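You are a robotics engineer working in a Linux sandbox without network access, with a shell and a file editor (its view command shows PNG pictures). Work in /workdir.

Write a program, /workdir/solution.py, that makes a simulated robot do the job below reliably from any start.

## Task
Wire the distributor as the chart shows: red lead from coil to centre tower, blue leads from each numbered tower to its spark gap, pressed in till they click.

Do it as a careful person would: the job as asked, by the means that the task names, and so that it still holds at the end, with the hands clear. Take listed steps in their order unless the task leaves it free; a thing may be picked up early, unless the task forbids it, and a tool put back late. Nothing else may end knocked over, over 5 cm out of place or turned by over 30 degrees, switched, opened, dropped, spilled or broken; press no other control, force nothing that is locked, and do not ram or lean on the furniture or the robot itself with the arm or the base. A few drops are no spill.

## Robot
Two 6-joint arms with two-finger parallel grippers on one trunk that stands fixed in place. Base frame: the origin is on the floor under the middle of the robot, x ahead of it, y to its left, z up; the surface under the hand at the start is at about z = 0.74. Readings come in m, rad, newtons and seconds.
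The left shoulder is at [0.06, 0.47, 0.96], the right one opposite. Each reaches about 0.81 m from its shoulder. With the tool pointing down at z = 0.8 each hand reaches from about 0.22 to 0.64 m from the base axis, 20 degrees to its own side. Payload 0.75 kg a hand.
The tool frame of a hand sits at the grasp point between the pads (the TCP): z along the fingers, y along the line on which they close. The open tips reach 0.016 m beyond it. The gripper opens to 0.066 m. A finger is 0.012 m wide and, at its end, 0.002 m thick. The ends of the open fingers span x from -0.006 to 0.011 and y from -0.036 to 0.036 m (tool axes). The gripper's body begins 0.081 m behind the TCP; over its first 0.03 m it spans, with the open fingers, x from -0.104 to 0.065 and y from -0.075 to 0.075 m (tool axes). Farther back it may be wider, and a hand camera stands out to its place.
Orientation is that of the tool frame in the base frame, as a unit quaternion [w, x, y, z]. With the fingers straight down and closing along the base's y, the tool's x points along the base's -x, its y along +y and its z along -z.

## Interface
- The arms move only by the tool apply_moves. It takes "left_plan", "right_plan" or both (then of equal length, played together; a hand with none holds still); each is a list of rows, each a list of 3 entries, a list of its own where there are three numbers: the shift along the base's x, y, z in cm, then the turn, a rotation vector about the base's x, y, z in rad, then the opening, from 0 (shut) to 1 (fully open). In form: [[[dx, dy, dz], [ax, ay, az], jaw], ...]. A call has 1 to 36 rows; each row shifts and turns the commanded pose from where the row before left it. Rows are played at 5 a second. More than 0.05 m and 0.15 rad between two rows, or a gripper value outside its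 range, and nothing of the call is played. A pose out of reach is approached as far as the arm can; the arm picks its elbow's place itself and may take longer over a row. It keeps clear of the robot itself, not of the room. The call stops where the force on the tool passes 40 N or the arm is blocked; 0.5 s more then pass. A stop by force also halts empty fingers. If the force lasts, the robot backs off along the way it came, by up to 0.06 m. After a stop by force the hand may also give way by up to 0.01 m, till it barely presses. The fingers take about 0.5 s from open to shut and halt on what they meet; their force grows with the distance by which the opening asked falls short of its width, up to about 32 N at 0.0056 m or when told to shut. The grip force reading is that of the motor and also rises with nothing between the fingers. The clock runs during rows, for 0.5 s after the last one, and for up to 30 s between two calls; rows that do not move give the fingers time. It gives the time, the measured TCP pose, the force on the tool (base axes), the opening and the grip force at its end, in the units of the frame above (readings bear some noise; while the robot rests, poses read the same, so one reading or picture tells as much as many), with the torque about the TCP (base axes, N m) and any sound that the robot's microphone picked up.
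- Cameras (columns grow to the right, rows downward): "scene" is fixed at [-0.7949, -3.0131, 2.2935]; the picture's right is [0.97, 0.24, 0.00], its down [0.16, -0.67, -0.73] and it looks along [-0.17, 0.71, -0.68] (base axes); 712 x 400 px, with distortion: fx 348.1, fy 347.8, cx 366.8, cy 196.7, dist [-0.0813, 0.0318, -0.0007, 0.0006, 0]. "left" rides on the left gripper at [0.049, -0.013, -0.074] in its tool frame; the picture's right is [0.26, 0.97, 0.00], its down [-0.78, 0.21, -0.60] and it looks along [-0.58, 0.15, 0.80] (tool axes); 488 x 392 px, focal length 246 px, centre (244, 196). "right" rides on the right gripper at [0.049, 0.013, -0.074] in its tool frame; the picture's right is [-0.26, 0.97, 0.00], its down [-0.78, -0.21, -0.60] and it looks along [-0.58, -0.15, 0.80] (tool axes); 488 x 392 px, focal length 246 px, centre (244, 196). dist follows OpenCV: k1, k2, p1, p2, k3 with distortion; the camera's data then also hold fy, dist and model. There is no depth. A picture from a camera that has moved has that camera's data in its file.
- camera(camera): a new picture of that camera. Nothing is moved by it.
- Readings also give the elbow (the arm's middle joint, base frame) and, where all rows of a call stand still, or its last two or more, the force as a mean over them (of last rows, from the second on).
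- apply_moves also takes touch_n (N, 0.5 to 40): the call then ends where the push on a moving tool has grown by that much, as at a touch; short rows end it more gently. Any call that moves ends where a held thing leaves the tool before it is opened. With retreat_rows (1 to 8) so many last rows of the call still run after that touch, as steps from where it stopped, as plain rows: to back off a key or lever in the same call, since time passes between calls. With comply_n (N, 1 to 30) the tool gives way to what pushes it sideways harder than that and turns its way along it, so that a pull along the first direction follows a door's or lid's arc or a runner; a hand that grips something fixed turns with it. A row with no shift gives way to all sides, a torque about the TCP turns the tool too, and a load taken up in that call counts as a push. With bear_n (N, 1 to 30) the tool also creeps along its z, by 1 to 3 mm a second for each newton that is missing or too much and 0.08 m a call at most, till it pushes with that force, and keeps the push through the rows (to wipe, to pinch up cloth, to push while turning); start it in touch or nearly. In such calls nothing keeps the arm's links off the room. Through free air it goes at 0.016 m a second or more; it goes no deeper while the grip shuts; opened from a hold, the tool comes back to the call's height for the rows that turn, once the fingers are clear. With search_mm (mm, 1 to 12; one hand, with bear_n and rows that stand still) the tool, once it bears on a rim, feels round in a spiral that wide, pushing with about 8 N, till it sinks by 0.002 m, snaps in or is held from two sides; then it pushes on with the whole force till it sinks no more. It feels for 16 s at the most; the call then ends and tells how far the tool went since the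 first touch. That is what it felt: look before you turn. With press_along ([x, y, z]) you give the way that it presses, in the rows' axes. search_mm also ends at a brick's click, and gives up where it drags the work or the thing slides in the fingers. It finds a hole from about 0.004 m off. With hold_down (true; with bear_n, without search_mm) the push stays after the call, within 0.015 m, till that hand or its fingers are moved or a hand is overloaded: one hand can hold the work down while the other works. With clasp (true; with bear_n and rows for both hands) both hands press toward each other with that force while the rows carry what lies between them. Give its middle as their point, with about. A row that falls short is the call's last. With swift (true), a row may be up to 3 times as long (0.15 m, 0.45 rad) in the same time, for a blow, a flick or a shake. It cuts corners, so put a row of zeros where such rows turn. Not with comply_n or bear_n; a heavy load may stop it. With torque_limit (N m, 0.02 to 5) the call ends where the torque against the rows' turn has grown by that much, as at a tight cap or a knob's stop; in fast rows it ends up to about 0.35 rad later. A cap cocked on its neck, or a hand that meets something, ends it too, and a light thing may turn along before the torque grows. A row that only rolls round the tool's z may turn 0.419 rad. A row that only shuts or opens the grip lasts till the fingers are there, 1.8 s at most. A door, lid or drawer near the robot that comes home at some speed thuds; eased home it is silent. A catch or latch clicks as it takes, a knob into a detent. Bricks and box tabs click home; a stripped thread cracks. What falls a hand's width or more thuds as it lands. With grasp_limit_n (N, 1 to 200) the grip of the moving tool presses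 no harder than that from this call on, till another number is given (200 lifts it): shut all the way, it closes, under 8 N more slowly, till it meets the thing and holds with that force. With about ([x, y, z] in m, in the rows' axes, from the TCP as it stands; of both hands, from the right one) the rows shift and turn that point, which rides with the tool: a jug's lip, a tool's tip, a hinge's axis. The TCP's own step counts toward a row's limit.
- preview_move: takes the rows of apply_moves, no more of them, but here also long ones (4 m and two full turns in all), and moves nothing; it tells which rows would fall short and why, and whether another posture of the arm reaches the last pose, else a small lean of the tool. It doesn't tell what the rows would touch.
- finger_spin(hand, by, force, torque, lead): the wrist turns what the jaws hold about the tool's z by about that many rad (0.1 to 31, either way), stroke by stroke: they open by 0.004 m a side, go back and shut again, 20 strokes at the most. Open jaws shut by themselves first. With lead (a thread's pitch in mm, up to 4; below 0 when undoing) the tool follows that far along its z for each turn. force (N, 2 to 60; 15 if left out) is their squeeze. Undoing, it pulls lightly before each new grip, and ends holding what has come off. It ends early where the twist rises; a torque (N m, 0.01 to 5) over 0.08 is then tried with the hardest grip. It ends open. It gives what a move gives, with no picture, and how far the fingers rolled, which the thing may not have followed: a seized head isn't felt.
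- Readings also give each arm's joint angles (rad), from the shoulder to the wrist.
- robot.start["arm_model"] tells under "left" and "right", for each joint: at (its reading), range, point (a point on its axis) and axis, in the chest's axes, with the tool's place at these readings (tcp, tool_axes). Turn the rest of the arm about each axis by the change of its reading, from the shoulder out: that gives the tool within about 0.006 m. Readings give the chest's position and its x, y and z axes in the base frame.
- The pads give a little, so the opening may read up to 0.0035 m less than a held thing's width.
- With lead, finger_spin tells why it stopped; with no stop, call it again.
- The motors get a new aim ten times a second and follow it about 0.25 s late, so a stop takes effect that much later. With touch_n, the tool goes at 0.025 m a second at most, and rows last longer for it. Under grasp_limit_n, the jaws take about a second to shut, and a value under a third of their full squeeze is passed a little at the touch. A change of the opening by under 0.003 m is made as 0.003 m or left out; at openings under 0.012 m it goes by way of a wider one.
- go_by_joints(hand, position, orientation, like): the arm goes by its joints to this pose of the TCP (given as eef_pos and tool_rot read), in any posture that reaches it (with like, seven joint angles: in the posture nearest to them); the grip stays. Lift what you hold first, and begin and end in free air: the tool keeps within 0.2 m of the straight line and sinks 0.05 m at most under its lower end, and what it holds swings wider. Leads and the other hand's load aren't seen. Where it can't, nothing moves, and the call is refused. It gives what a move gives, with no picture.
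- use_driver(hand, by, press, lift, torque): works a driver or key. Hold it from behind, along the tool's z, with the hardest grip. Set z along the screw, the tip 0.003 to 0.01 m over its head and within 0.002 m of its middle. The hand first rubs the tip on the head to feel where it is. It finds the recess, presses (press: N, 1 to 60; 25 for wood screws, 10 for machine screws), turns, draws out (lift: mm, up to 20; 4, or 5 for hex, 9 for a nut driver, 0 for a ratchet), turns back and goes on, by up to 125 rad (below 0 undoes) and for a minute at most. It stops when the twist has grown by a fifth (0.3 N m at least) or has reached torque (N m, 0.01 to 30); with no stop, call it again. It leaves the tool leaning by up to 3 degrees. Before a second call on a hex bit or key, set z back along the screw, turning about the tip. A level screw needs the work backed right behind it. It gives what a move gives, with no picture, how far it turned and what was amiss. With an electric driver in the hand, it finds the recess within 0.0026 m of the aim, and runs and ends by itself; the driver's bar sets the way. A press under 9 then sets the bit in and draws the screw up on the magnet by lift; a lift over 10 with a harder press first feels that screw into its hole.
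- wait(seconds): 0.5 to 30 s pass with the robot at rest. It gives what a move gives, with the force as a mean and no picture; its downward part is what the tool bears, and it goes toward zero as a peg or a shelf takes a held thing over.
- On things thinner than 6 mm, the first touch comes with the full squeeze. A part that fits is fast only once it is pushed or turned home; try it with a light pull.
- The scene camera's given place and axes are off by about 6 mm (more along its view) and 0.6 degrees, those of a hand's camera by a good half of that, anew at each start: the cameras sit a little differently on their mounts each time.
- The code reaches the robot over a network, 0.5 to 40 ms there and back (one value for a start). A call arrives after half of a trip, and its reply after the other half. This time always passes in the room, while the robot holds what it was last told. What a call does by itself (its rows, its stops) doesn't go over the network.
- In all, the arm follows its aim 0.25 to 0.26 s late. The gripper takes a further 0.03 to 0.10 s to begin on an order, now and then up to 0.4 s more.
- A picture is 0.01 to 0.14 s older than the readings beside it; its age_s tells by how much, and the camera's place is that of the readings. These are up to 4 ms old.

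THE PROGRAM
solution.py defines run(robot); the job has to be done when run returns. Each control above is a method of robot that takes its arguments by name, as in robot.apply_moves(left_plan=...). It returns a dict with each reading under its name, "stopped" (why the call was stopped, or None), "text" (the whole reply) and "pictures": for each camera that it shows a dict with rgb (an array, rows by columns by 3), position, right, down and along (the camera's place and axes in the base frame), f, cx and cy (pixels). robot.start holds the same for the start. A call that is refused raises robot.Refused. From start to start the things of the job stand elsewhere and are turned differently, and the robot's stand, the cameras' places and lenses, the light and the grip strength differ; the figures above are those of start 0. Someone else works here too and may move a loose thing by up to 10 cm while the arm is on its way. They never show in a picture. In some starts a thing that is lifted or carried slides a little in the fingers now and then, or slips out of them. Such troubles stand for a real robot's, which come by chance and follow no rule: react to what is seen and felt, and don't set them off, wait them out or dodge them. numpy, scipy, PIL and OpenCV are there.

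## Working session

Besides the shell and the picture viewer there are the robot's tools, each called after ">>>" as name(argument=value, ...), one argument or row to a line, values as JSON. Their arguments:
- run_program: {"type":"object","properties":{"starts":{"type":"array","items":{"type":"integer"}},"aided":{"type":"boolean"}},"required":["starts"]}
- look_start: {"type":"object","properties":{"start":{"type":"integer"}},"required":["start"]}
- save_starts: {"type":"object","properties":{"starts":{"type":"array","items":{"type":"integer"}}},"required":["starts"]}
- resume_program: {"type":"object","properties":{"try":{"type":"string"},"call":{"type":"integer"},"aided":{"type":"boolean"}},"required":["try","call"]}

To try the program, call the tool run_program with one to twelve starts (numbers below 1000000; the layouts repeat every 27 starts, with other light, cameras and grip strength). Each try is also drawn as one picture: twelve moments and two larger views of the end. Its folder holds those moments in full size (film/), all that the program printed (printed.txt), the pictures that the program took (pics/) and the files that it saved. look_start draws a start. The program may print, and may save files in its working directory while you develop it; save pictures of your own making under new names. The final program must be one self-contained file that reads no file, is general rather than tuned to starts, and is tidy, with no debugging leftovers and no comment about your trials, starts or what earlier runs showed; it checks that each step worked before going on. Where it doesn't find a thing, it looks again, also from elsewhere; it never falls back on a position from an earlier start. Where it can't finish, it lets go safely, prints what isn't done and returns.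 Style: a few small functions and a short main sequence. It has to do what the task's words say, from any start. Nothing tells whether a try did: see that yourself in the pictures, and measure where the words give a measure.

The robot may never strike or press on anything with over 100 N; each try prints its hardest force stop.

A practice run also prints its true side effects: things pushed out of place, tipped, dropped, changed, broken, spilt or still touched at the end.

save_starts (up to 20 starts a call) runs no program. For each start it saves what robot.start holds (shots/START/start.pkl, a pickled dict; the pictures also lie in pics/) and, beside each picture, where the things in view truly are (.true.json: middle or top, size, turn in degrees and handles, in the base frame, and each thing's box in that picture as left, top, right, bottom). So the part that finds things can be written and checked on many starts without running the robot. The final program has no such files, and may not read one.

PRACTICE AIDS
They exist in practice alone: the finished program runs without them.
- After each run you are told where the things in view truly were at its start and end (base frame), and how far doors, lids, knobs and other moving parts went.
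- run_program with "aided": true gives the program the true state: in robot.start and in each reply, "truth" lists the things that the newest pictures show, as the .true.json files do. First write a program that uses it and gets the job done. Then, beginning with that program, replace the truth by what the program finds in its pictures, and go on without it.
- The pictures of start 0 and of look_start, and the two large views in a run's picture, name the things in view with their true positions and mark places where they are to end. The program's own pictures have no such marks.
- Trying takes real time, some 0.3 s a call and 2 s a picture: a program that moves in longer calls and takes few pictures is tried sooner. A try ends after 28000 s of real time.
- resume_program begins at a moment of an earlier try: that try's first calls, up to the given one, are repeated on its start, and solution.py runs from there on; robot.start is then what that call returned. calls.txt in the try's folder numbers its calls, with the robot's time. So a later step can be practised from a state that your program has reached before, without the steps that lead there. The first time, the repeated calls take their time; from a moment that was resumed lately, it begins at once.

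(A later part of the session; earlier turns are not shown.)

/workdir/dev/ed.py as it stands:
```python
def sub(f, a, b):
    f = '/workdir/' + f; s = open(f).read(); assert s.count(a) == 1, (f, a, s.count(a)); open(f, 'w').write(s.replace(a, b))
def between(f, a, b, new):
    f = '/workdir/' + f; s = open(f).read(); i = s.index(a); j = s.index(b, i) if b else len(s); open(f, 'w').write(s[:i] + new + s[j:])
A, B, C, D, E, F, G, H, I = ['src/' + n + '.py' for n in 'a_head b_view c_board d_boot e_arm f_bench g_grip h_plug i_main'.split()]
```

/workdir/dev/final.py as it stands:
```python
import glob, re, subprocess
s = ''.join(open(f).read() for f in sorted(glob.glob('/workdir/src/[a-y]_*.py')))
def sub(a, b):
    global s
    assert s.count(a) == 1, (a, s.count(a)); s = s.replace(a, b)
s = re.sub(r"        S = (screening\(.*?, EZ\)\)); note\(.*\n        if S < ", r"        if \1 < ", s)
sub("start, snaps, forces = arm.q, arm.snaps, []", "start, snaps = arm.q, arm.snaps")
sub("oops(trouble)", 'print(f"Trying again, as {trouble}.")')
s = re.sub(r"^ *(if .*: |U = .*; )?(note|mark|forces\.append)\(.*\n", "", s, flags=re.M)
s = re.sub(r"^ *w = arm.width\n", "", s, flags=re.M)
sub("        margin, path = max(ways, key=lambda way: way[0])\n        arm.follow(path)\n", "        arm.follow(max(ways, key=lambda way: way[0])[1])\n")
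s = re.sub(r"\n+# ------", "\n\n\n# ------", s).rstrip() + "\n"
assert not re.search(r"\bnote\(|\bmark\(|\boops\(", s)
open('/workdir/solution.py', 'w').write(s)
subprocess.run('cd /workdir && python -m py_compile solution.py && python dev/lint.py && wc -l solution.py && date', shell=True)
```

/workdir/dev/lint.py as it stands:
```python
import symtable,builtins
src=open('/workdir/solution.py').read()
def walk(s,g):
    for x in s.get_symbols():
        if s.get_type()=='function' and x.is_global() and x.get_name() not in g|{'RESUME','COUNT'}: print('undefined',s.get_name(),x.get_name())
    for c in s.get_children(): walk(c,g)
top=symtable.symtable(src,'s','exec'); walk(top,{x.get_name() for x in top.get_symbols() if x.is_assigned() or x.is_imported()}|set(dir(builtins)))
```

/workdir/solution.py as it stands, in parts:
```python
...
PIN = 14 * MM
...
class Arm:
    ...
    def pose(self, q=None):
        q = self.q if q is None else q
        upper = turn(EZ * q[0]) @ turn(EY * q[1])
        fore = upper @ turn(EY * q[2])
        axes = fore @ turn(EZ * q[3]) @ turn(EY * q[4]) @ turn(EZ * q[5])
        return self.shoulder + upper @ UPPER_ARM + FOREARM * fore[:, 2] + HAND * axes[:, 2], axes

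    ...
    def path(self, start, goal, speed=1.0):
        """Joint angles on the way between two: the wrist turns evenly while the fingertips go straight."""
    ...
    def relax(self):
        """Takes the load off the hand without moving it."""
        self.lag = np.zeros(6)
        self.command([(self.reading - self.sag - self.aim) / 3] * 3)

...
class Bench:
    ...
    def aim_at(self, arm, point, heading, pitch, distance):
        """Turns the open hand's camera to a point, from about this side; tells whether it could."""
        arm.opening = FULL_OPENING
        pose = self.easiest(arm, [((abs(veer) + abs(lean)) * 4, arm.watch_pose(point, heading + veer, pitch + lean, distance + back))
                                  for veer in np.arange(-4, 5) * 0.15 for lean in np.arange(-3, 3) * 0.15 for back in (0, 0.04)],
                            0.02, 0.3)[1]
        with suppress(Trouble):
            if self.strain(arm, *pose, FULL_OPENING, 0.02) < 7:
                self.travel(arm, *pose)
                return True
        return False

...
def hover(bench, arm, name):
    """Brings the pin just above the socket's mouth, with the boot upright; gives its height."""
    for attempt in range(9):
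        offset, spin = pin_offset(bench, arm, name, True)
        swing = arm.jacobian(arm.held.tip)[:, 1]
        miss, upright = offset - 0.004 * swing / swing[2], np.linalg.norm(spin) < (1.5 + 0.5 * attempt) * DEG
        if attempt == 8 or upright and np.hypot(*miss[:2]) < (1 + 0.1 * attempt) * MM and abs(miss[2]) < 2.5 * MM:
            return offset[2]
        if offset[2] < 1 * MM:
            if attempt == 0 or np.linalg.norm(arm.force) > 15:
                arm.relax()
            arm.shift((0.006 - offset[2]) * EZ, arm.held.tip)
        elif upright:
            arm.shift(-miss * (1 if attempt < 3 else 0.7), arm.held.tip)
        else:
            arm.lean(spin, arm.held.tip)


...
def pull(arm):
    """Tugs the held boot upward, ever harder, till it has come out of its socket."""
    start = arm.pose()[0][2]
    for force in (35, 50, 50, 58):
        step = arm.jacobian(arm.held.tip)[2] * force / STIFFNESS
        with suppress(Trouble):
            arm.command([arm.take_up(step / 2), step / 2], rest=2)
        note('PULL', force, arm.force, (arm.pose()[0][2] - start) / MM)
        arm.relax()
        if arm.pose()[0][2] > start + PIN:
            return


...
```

```bash
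cd /workdir/dev && python - <<'EOF'
import sys; sys.path.insert(0,'.')
from ed import *
sub(H, "for force in (35, 50, 50, 58):", "for force in (48, 52, 56, 56):")
sub(H, """        arm.relax()
        if arm.pose()[0][2] > start + PIN:
""", """        with suppress(Trouble):
            arm.relax()
        if arm.pose()[0][2] > start + PIN:
""")
EOF
cd .. && cp -r src src_old17 && python dev/final.py && cp solution.py final_v3.py && diff final_v2.py solution.py
```

```text
2114 solution.py
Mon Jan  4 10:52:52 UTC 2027
522c522
<         self.width, self.squeeze = reply[f"{self.name}_width"], reply[f"{self.name}_grip_force"]
---
>         self.width = reply[f"{self.name}_width"]
768c768
<         self.rejections, self.patience, self.sought = 0, np.inf, False
---
>         self.rejections, self.setbacks, self.patience, self.sought = 0, 0, np.inf, False
1647a1648,1660
> def pull(arm):
>     """Tugs the held boot upward, ever harder, till it has come out of its socket."""
>     start = arm.pose()[0][2]
>     for force in (48, 52, 56, 56):
>         step = arm.jacobian(arm.held.tip)[2] * force / STIFFNESS
>         with suppress(Trouble):
>             arm.command([arm.take_up(step / 2), step / 2], rest=2)
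>         with suppress(Trouble):
>             arm.relax()
>         if arm.pose()[0][2] > start + PIN:
>             return
> 
> 
1750c1763
< TRIES = 12    # mishaps after which a lead is given up
---
> TRIES = 18    # mishaps after which a lead is given up
1848c1861,1862
<     flops = (boot.colour == "red" and top[2] - boot.tip[2] > 0.08) * ramp(abs(bearing(boot.at(0.027) - top)), 30 * DEG, 60 * DEG)
---
>     behind_coil = ramp(abs(bearing(boot.at(0.027) - top)), 60 * DEG, 30 * DEG) * (entry.socket == "coil")
>     flops = (boot.colour == "red" and top[2] - boot.tip[2] > 0.08) * (1 - behind_coil)
1890c1904
<     bench.patience = max(cost, 6) + 8
---
>     bench.patience, bench.setbacks, bench.sought = max(cost, 6) + 8, 0, False
1891a1906
>     bench.failed.append(bench.choice)    # should the lead have to come out again
1913a1929,1936
> def take_standing(bench, arms, name):
>     """Takes hold of the boot that stands in a socket."""
>     boot = Boot(bench.board.socket(name) - 0.012 * EZ, EZ, bench.lead.colour)
>     grip = loose_grip(bench, boot, onward_costs(bench, arms, name))
>     take_loose(bench, boot, grip)
>     return grip.arm, next(entries(bench, grip.arm, grip.arm.held, name, [bearing(grip.toward)]))
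> 
> 
1917,1920c1940
<         boot = Boot(bench.board.socket(name) - 0.011 * EZ, EZ, bench.lead.colour)
<         grip = loose_grip(bench, boot, onward_costs(bench, bench.arms, name))
<         take_loose(bench, boot, grip)
<         plug(bench, grip.arm, *entries(bench, grip.arm, grip.arm.held, name, [bearing(grip.toward)]))
---
>         plug(bench, *take_standing(bench, bench.arms, name))
1923a1944,1962
> def start_afresh(bench, arm):
>     """Pulls out the first end of a lead whose second end won't go in, to plug it in otherwise."""
>     name = next(name for name in bench.lead.sockets if name in bench.plugged)
>     bench.plugged, bench.setbacks = tuple(other for other in bench.plugged if other != name), 0
>     if not filled(bench, arm, name):
>         bench.dropped = True
>         raise Trouble(f"the boot has come out of the {name}")
>     bench.doubtful = arm, name
>     _, entry = take_standing(bench, [arm], name)
>     pull(arm)
>     if pin_offset(bench, arm, name, True)[0][2] < -4 * MM:
>         raise Trouble(f"the boot won't come out of the {name}")
>     bench.doubtful = None
>     point, axes = upright_pose(arm.held, bench.board.socket(name) + 0.05 * EZ, entry.heading)
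>     for distance in (0, 0.11):
>         arm.go(*bench.nearly(arm, way_back(point, entry, distance), axes), 0.7, 0.02)
>     first_end(bench, arm)
> 
> 
1973c2012
<     bench.sought = not boot
---
>     bench.sought, bench.setbacks = not boot, bench.setbacks + (1 if boot else 3)
2041c2080
<             else:
---
>             elif bench.setbacks < 6:
2042a2082,2083
>             else:
>                 start_afresh(bench, arm)
```

>>> run_program(
  starts=[217,218,219,220,221,222,223,224,225,226],
)

```text
start 217: the program ran to its end; ended at 1254 s after 762 calls; force stops 0; side effects: none; picture: runs/067_start217/film.png
truly, at the start (base frame, m): red ignition lead middle [0.476, 0.228, 0.744]; lead boot middle [0.377, 0.269, 0.748], turned -101.0 degrees; lead boot middle [0.369, 0.226, 0.748], turned -101.0 degrees; blue ignition lead middle [0.357, 0.259, 0.75]; lead boot middle [0.247, 0.222, 0.748], turned -76.0 degrees; lead boot middle [0.258, 0.179, 0.748], turned -75.0 degrees; blue ignition lead middle [0.356, -0.158, 0.778]; lead boot middle [0.285, -0.25, 0.75], turned -59.0 degrees; blue ignition lead middle [0.461, -0.28, 0.744]; lead boot middle [0.343, -0.319, 0.748], turned -61.0 degrees; lead boot middle [0.364, -0.358, 0.748], turned -61.0 degrees; blue ignition lead middle [0.506, -0.437, 0.744]; lead boot middle [0.382, -0.422, 0.748], turned -87.0 degrees; lead boot middle [0.385, -0.466, 0.748], turned -87.0 degrees; wiring chart middle [0.706, 0.064, 0.873], turned -90.0 degrees
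truly, at the end (base frame, m): red ignition lead middle [0.487, 0.048, 1.002]; lead boot middle [0.48, 0.104, 0.898], turned -150.0 degrees; lead boot middle [0.48, 0.0, 0.901], turned -149.0 degrees; blue ignition lead middle [0.434, 0.002, 0.973]; lead boot middle [0.504, 0.024, 0.895], turned -120.0 degrees; lead boot middle [0.368, 0.015, 0.831], turned -125.0 degrees; blue ignition lead middle [0.374, -0.065, 0.944]; lead boot middle [0.368, -0.144, 0.831], turned -128.0 degrees; lead boot middle [0.456, -0.024, 0.895], turned -134.0 degrees; blue ignition lead middle [0.399, -0.031, 0.967]; lead boot middle [0.368, -0.038, 0.831], turned -55.0 degrees; lead boot middle [0.456, 0.024, 0.895], turned -110.0 degrees; blue ignition lead middle [0.415, -0.05, 0.975]; lead boot middle [0.368, -0.091, 0.831], turned -20.0 degrees; lead boot middle [0.504, -0.024, 0.895], turned -12.0 degrees
Trying again, as the lead hangs awkwardly from this boot.
All five leads are in.

start 218: the program ran to its end; ended at 1243 s after 782 calls; force stops 1, the hardest at 40 N; side effects: none; picture: runs/067_start218/film.png
truly, at the start (base frame, m): red ignition lead middle [0.464, 0.357, 0.744]; lead boot middle [0.357, 0.362, 0.748], turned -80.0 degrees; lead boot middle [0.365, 0.318, 0.748], turned -80.0 degrees; blue ignition lead middle [0.341, 0.532, 0.744]; lead boot middle [0.225, 0.487, 0.748], turned -58.0 degrees; lead boot middle [0.248, 0.449, 0.748], turned -58.0 degrees; blue ignition lead middle [0.437, -0.144, 0.746]; lead boot middle [0.311, -0.147, 0.748], turned -77.0 degrees; lead boot middle [0.331, -0.213, 0.755], turned -67.0 degrees; blue ignition lead middle [0.319, -0.19, 0.744]; lead boot middle [0.199, -0.167, 0.748],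 turned -89.0 degrees; lead boot middle [0.196, -0.212, 0.748], turned -91.0 degrees; blue ignition lead middle [0.444, -0.36, 0.744]; lead boot middle [0.32, -0.372, 0.748], turned -74.0 degrees; lead boot middle [0.332, -0.414, 0.748], turned -74.0 degrees; wiring chart middle [0.629, -0.031, 0.873], turned -92.0 degrees
truly, at the end (base frame, m): red ignition lead middle [0.435, 0.15, 1.002]; lead boot middle [0.43, 0.204, 0.898], turned -144.0 degrees; lead boot middle [0.43, 0.1, 0.901], turned -130.0 degrees; blue ignition lead middle [0.358, 0.095, 0.967]; lead boot middle [0.453, 0.124, 0.895], turned -87.0 degrees; lead boot middle [0.318, 0.115, 0.832], turned -128.0 degrees; blue ignition lead middle [0.346, 0.006, 0.976]; lead boot middle [0.318, -0.044, 0.831], turned 6.0 degrees; lead boot middle [0.406, 0.076, 0.895], turned 0.0 degrees; blue ignition lead middle [0.365, 0.05, 0.975]; lead boot middle [0.318, 0.009, 0.831], turned -46.0 degrees; lead boot middle [0.454, 0.076, 0.895], turned 32.0 degrees; blue ignition lead middle [0.368, 0.063, 0.959]; lead boot middle [0.318, 0.062, 0.831], turned -50.0 degrees; lead boot middle [0.406, 0.125, 0.895], turned -118.0 degrees
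Trying again, as the left arm did not get through its move (stopped in row 4 (left hand): the held thing left the tool; the commanded pose is now the measured one).
All five leads are in.

start 219: the program ran to its end; ended at 1403 s after 808 calls; force stops 0; side effects: none; picture: runs/067_start219/film.png
truly, at the start (base frame, m): red ignition lead middle [0.473, 0.133, 0.745]; lead boot middle [0.393, 0.193, 0.748], turned -128.0 degrees; lead boot middle [0.366, 0.158, 0.748], turned -128.0 degrees; blue ignition lead middle [0.486, 0.291, 0.744]; lead boot middle [0.365, 0.316, 0.748], turned -92.0 degrees; lead boot middle [0.364, 0.272, 0.748], turned -92.0 degrees; blue ignition lead middle [0.319, -0.068, 0.763]; lead boot middle [0.255, -0.144, 0.749], turned -60.0 degrees; lead boot middle [0.279, -0.181, 0.749], turned -56.0 degrees; blue ignition lead middle [0.385, -0.336, 0.744]; lead boot middle [0.261, -0.329, 0.748], turned -83.0 degrees; lead boot middle [0.266, -0.372, 0.748], turned -83.0 degrees; blue ignition lead middle [0.428, -0.574, 0.744]; lead boot middle [0.319, -0.515, 0.748], turned -108.0 degrees; lead boot middle [0.305, -0.557, 0.748], turned -108.0 degrees; wiring chart middle [0.675, 0.045, 0.873], turned -86.0 degrees
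truly, at the end (base frame, m): red ignition lead middle [0.503, -0.007, 0.99]; lead boot middle [0.48, -0.05, 0.901], turned -115.0 degrees; lead boot middle [0.48, 0.055, 0.898], turned -179.0 degrees; blue ignition lead middle [0.418, -0.047, 0.975]; lead boot middle [0.504, -0.026, 0.895], turned -122.0 degrees; lead boot middle [0.368, -0.035, 0.831], turned -126.0 degrees; blue ignition lead middle [0.386, -0.126, 0.958]; lead boot middle [0.456, -0.074, 0.895], turned 16.0 degrees; lead boot middle [0.369, -0.193, 0.831], turned -30.0 degrees; blue ignition lead middle [0.383, -0.067, 0.965]; lead boot middle [0.456, -0.026, 0.895], turned 45.0 degrees; lead boot middle [0.368, -0.088, 0.831], turned -5.0 degrees; blue ignition lead middle [0.414, -0.099, 0.975]; lead boot middle [0.368, -0.141, 0.831], turned -10.0 degrees; lead boot middle [0.504, -0.074, 0.895], turned -4.0 degrees
Trying again, as the lead hangs awkwardly from this boot.
All five leads are in.

start 220: the program ran to its end; ended at 1140 s after 746 calls; force stops 0; side effects: none; picture: runs/067_start220/film.png
truly, at the start (base frame, m): red ignition lead middle [0.457, 0.191, 0.744]; lead boot middle [0.349, 0.186, 0.748], turned -75.0 degrees; lead boot middle [0.361, 0.143, 0.748], turned -75.0 degrees; blue ignition lead middle [0.467, 0.293, 0.744]; lead boot middle [0.343, 0.302, 0.748], turned -84.0 degrees; lead boot middle [0.347, 0.258, 0.748], turned -84.0 degrees; blue ignition lead middle [0.488, -0.337, 0.744]; lead boot middle [0.381, -0.276, 0.748], turned -110.0 degrees; lead boot middle [0.366, -0.317, 0.748], turned -110.0 degrees; blue ignition lead middle [0.484, -0.426, 0.744]; lead boot middle [0.367, -0.384, 0.748], turned -100.0 degrees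; lead boot middle [0.36, -0.427, 0.748], turned -100.0 degrees; blue ignition lead middle [0.557, -0.509, 0.744]; lead boot middle [0.436, -0.48, 0.748], turned -93.0 degrees; lead boot middle [0.434, -0.524, 0.748], turned -93.0 degrees; wiring chart middle [0.721, 0.026, 0.873], turned -74.0 degrees
truly, at the end (base frame, m): red ignition lead middle [0.532, 0.001, 1.002]; lead boot middle [0.53, 0.055, 0.898], turned -150.0 degrees; lead boot middle [0.53, -0.05, 0.901], turned -153.0 degrees; blue ignition lead middle [0.467, -0.044, 0.974]; lead boot middle [0.553, -0.026, 0.895], turned -79.0 degrees; lead boot middle [0.418, -0.035, 0.831], turned -126.0 degrees; blue ignition lead middle [0.446, -0.074, 0.971]; lead boot middle [0.506, -0.026, 0.895], turned -28.0 degrees; lead boot middle [0.418, -0.088, 0.831], turned -15.0 degrees; blue ignition lead middle [0.468, -0.11, 0.976]; lead boot middle [0.418, -0.141, 0.831], turned -10.0 degrees; lead boot middle [0.554, -0.074, 0.895], turned -10.0 degrees; blue ignition lead middle [0.445, -0.142, 0.975]; lead boot middle [0.418, -0.194, 0.831], turned -6.0 degrees; lead boot middle [0.506, -0.074, 0.895], turned 0.0 degrees
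All five leads are in.

start 221: the program ran to its end; ended at 1102 s after 722 calls; force stops 0; side effects: none; picture: runs/067_start221/film.png
truly, at the start (base frame, m): red ignition lead middle [0.4, 0.277, 0.744]; lead boot middle [0.292, 0.272, 0.748], turned -76.0 degrees; lead boot middle [0.303, 0.23, 0.748], turned -76.0 degrees; blue ignition lead middle [0.433, 0.44, 0.744]; lead boot middle [0.311, 0.416, 0.748], turned -69.0 degrees; lead boot middle [0.327, 0.375, 0.748], turned -69.0 degrees; blue ignition lead middle [0.454, -0.184, 0.744]; lead boot middle [0.333, -0.154, 0.748], turned -94.0 degrees; lead boot middle [0.33, -0.197, 0.748], turned -94.0 degrees; blue ignition lead middle [0.476, -0.314, 0.744]; lead boot middle [0.361, -0.267, 0.748], turned -102.0 degrees; lead boot middle [0.352, -0.31, 0.748], turned -102.0 degrees; blue ignition lead middle [0.441, -0.377, 0.744]; lead boot middle [0.319, -0.352, 0.748], turned -91.0 degrees; lead boot middle [0.318, -0.396, 0.748], turned -91.0 degrees
truly, at the end (base frame, m): red ignition lead middle [0.534, 0.101, 1.002]; lead boot middle [0.53, 0.155, 0.898], turned -145.0 degrees; lead boot middle [0.53, 0.05, 0.901], turned -139.0 degrees; blue ignition lead middle [0.47, 0.051, 0.975]; lead boot middle [0.554, 0.074, 0.895], turned -122.0 degrees; lead boot middle [0.418, 0.065, 0.831], turned -112.0 degrees; blue ignition lead middle [0.451, 0.025, 0.974]; lead boot middle [0.506, 0.074, 0.895], turned -103.0 degrees; lead boot middle [0.418, 0.012, 0.831], turned -6.0 degrees; blue ignition lead middle [0.468, -0.011, 0.975]; lead boot middle [0.418, -0.041, 0.831], turned -20.0 degrees; lead boot middle [0.554, 0.026, 0.895], turned -30.0 degrees; blue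 ignition lead middle [0.445, -0.044, 0.976]; lead boot middle [0.418, -0.094, 0.831], turned 25.0 degrees; lead boot middle [0.506, 0.026, 0.895], turned 23.0 degrees
All five leads are in.

start 222: the program ran to its end; ended at 1210 s after 725 calls; force stops 0; side effects: none; picture: runs/067_start222/film.png
truly, at the start (base frame, m): red ignition lead middle [0.336, 0.341, 0.744]; lead boot middle [0.23, 0.328, 0.748], turned -71.0 degrees; lead boot middle [0.244, 0.286, 0.748], turned -71.0 degrees; blue ignition lead middle [0.465, 0.527, 0.744]; lead boot middle [0.348, 0.486, 0.748], turned -61.0 degrees; lead boot middle [0.369, 0.447, 0.748], turned -61.0 degrees; blue ignition lead middle [0.371, -0.19, 0.749]; lead boot middle [0.267, -0.124, 0.749], turned -112.0 degrees; lead boot middle [0.251, -0.157, 0.749], turned -113.0 degrees; blue ignition lead middle [0.377, -0.218, 0.748]; lead boot middle [0.251, -0.201, 0.75], turned -90.0 degrees; lead boot middle [0.26, -0.267, 0.749], turned -77.0 degrees; blue ignition lead middle [0.449, -0.415, 0.744]; lead boot middle [0.331, -0.376, 0.748], turned -98.0 degrees; lead boot middle [0.325, -0.42, 0.748], turned -98.0 degrees; wiring chart middle [0.675, -0.009, 0.873], turned -89.0 degrees
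truly, at the end (base frame, m): red ignition lead middle [0.436, 0.149, 1.002]; lead boot middle [0.43, 0.204, 0.898], turned -144.0 degrees; lead boot middle [0.43, 0.1, 0.901], turned -130.0 degrees; blue ignition lead middle [0.369, 0.086, 0.968]; lead boot middle [0.454, 0.124, 0.895], turned -86.0 degrees; lead boot middle [0.318, 0.115, 0.831], turned -127.0 degrees; blue ignition lead middle [0.369, 0.046, 0.974]; lead boot middle [0.318, 0.009, 0.831], turned -45.0 degrees; lead boot middle [0.454, 0.076, 0.895], turned -34.0 degrees; blue ignition lead middle [0.339, 0.005, 0.961]; lead boot middle [0.318, -0.044, 0.831], turned -155.0 degrees; lead boot middle [0.406, 0.075, 0.895], turned 169.0 degrees; blue ignition lead middle [0.35, 0.066, 0.964]; lead boot middle [0.318, 0.062, 0.831], turned -60.0 degrees; lead boot middle [0.405, 0.124, 0.895], turned -105.0 degrees
All five leads are in.

start 223: the program ran to its end; ended at 1190 s after 732 calls; force stops 0; side effects: none; picture: runs/067_start223/film.png
truly, at the start (base frame, m): red ignition lead middle [0.325, 0.287, 0.747]; lead boot middle [0.26, 0.26, 0.748], turned -108.0 degrees; lead boot middle [0.285, 0.2, 0.748], turned -99.0 degrees; blue ignition lead middle [0.508, 0.418, 0.744]; lead boot middle [0.384, 0.431, 0.748], turned -86.0 degrees; lead boot middle [0.387, 0.388, 0.748], turned -86.0 degrees; blue ignition lead middle [0.409, -0.151, 0.744]; lead boot middle [0.29, -0.116, 0.748], turned -96.0 degrees; lead boot middle [0.285, -0.16, 0.748], turned -96.0 degrees; blue ignition lead middle [0.381, -0.254, 0.744]; lead boot middle [0.266, -0.207, 0.748], turned -102.0 degrees; lead boot middle [0.257, -0.25, 0.748], turned -102.0 degrees; blue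 ignition lead middle [0.401, -0.438, 0.744]; lead boot middle [0.305, -0.36, 0.748], turned -119.0 degrees; lead boot middle [0.284, -0.398, 0.748], turned -119.0 degrees; wiring chart middle [0.698, 0.183, 0.873], turned -92.0 degrees
truly, at the end (base frame, m): red ignition lead middle [0.53, 0.148, 0.957]; lead boot middle [0.481, 0.099, 0.901], turned -91.0 degrees; lead boot middle [0.48, 0.205, 0.898], turned -170.0 degrees; blue ignition lead middle [0.421, 0.084, 0.968]; lead boot middle [0.503, 0.125, 0.895], turned -122.0 degrees; lead boot middle [0.368, 0.115, 0.831], turned -154.0 degrees; blue ignition lead middle [0.396, 0.005, 0.976]; lead boot middle [0.368, -0.044, 0.831], turned 15.0 degrees; lead boot middle [0.456, 0.075, 0.895], turned 15.0 degrees; blue ignition lead middle [0.402, 0.064, 0.963]; lead boot middle [0.368, 0.062, 0.831], turned -54.0 degrees; lead boot middle [0.456, 0.124, 0.895], turned -103.0 degrees; blue ignition lead middle [0.417, 0.04, 0.976]; lead boot middle [0.368, 0.009, 0.831], turned -5.0 degrees; lead boot middle [0.504, 0.076, 0.895], turned -15.0 degrees
All five leads are in.

start 224: the program ran to its end; ended at 1264 s after 754 calls; force stops 0; side effects: none; picture: runs/067_start224/film.png
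truly, at the start (base frame, m): red ignition lead middle [0.447, 0.319, 0.745]; lead boot middle [0.356, 0.347, 0.748], turned -116.0 degrees; lead boot middle [0.336, 0.312, 0.748], turned -114.0 degrees; blue ignition lead middle [0.418, 0.454, 0.744]; lead boot middle [0.312, 0.519, 0.748], turned -111.0 degrees; lead boot middle [0.296, 0.478, 0.748], turned -111.0 degrees; blue ignition lead middle [0.456, -0.055, 0.746]; lead boot middle [0.346, -0.01, 0.75], turned 61.0 degrees; lead boot middle [0.336, -0.035, 0.748], turned 86.0 degrees; blue ignition lead middle [0.495, -0.153, 0.744]; lead boot middle [0.371, -0.159, 0.748], turned -77.0 degrees; lead boot middle [0.381, -0.202, 0.748], turned -77.0 degrees; blue ignition lead middle [0.532, -0.224, 0.744]; lead boot middle [0.418, -0.272, 0.748], turned -57.0 degrees; lead boot middle [0.441, -0.309, 0.748], turned -57.0 degrees
truly, at the end (base frame, m): red ignition lead middle [0.555, 0.197, 0.99]; lead boot middle [0.53, 0.15, 0.901], turned -97.0 degrees; lead boot middle [0.53, 0.254, 0.898], turned -175.0 degrees; blue ignition lead middle [0.458, 0.146, 0.971]; lead boot middle [0.553, 0.174, 0.895], turned -114.0 degrees; lead boot middle [0.418, 0.165, 0.831], turned -150.0 degrees; blue ignition lead middle [0.45, 0.046, 0.976]; lead boot middle [0.506, 0.126, 0.895], turned -170.0 degrees; lead boot middle [0.418, 0.006, 0.831], turned -149.0 degrees; blue ignition lead middle [0.458, 0.125, 0.977]; lead boot middle [0.506, 0.174, 0.895], turned -119.0 degrees; lead boot middle [0.418, 0.112, 0.831], turned -11.0 degrees; blue ignition lead middle [0.468, 0.088, 0.975]; lead boot middle [0.418, 0.059, 0.831], turned -15.0 degrees; lead boot middle [0.554, 0.126, 0.895], turned -46.0 degrees
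All five leads are in.

start 225: the program ran to its end; ended at 1217 s after 772 calls; force stops 0; side effects: none; picture: runs/067_start225/film.png
truly, at the start (base frame, m): red ignition lead middle [0.283, 0.31, 0.744]; lead boot middle [0.201, 0.277, 0.748], turned -82.0 degrees; lead boot middle [0.207, 0.233, 0.748], turned -81.0 degrees; blue ignition lead middle [0.457, 0.426, 0.744]; lead boot middle [0.373, 0.517, 0.748], turned -127.0 degrees; lead boot middle [0.346, 0.482, 0.748], turned -127.0 degrees; blue ignition lead middle [0.314, 0.007, 0.793]; lead boot middle [0.214, 0.003, 0.749], turned -68.0 degrees; lead boot middle [0.225, -0.037, 0.75], turned -77.0 degrees; blue ignition lead middle [0.363, -0.159, 0.744]; lead boot middle [0.24, -0.178, 0.748], turned -71.0 degrees; lead boot middle [0.254, -0.22, 0.748], turned -71.0 degrees; blue ignition lead middle [0.416, -0.377, 0.744]; lead boot middle [0.306, -0.319, 0.748], turned -108.0 degrees; lead boot middle [0.293, -0.361, 0.748], turned -108.0 degrees
truly, at the end (base frame, m): red ignition lead middle [0.461, 0.193, 0.985]; lead boot middle [0.43, 0.149, 0.901], turned -102.0 degrees; lead boot middle [0.43, 0.254, 0.898], turned 177.0 degrees; blue ignition lead middle [0.373, 0.143, 0.973]; lead boot middle [0.454, 0.174, 0.895], turned -125.0 degrees; lead boot middle [0.318, 0.165, 0.831], turned -154.0 degrees; blue ignition lead middle [0.394, 0.039, 0.935]; lead boot middle [0.406, 0.126, 0.895], turned 50.0 degrees; lead boot middle [0.319, 0.007, 0.831], turned 28.0 degrees; blue ignition lead middle [0.341, 0.121, 0.965]; lead boot middle [0.318, 0.112, 0.831], turned -65.0 degrees; lead boot middle [0.405, 0.174, 0.895], turned -142.0 degrees; blue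 ignition lead middle [0.362, 0.1, 0.972]; lead boot middle [0.318, 0.059, 0.831], turned -44.0 degrees; lead boot middle [0.454, 0.126, 0.895], turned -56.0 degrees; wiring chart middle [0.691, 0.212, 0.873], turned -98.0 degrees
All five leads are in.

start 226: the program ran to its end; ended at 1227 s after 730 calls; force stops 0; side effects: none; picture: runs/067_start226/film.png
truly, at the start (base frame, m): red ignition lead middle [0.394, 0.331, 0.744]; lead boot middle [0.313, 0.385, 0.748], turned -128.0 degrees; lead boot middle [0.286, 0.35, 0.748], turned -127.0 degrees; blue ignition lead middle [0.515, 0.425, 0.745]; lead boot middle [0.397, 0.461, 0.748], turned -99.0 degrees; lead boot middle [0.392, 0.421, 0.749], turned -95.0 degrees; blue ignition lead middle [0.416, -0.067, 0.744]; lead boot middle [0.292, -0.049, 0.748], turned -84.0 degrees; lead boot middle [0.296, -0.093, 0.748], turned -84.0 degrees; blue ignition lead middle [0.514, -0.227, 0.744]; lead boot middle [0.392, -0.202, 0.748], turned -91.0 degrees; lead boot middle [0.391, -0.246, 0.748], turned -91.0 degrees; blue ignition lead middle [0.506, -0.315, 0.744]; lead boot middle [0.383, -0.296, 0.748], turned -89.0 degrees; lead boot middle [0.384, -0.34, 0.748], turned -89.0 degrees; wiring chart middle [0.674, 0.231, 0.874], turned -98.0 degrees
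truly, at the end (base frame, m): red ignition lead middle [0.504, 0.194, 0.991]; lead boot middle [0.48, 0.15, 0.901], turned -99.0 degrees; lead boot middle [0.48, 0.254, 0.898], turned -174.0 degrees; blue ignition lead middle [0.43, 0.131, 0.951]; lead boot middle [0.369, 0.165, 0.831], turned -87.0 degrees; lead boot middle [0.504, 0.174, 0.895], turned -122.0 degrees; blue ignition lead middle [0.406, 0.113, 0.971]; lead boot middle [0.456, 0.174, 0.895], turned -26.0 degrees; lead boot middle [0.368, 0.112, 0.831], turned -55.0 degrees; blue ignition lead middle [0.418, 0.084, 0.976]; lead boot middle [0.368, 0.059, 0.831], turned -8.0 degrees; lead boot middle [0.504, 0.126, 0.895], turned -27.0 degrees; blue ignition lead middle [0.396, 0.056, 0.976]; lead boot middle [0.368, 0.006, 0.831], turned 10.0 degrees; lead boot middle [0.456, 0.126, 0.895], turned 7.0 degrees
All five leads are in.
```

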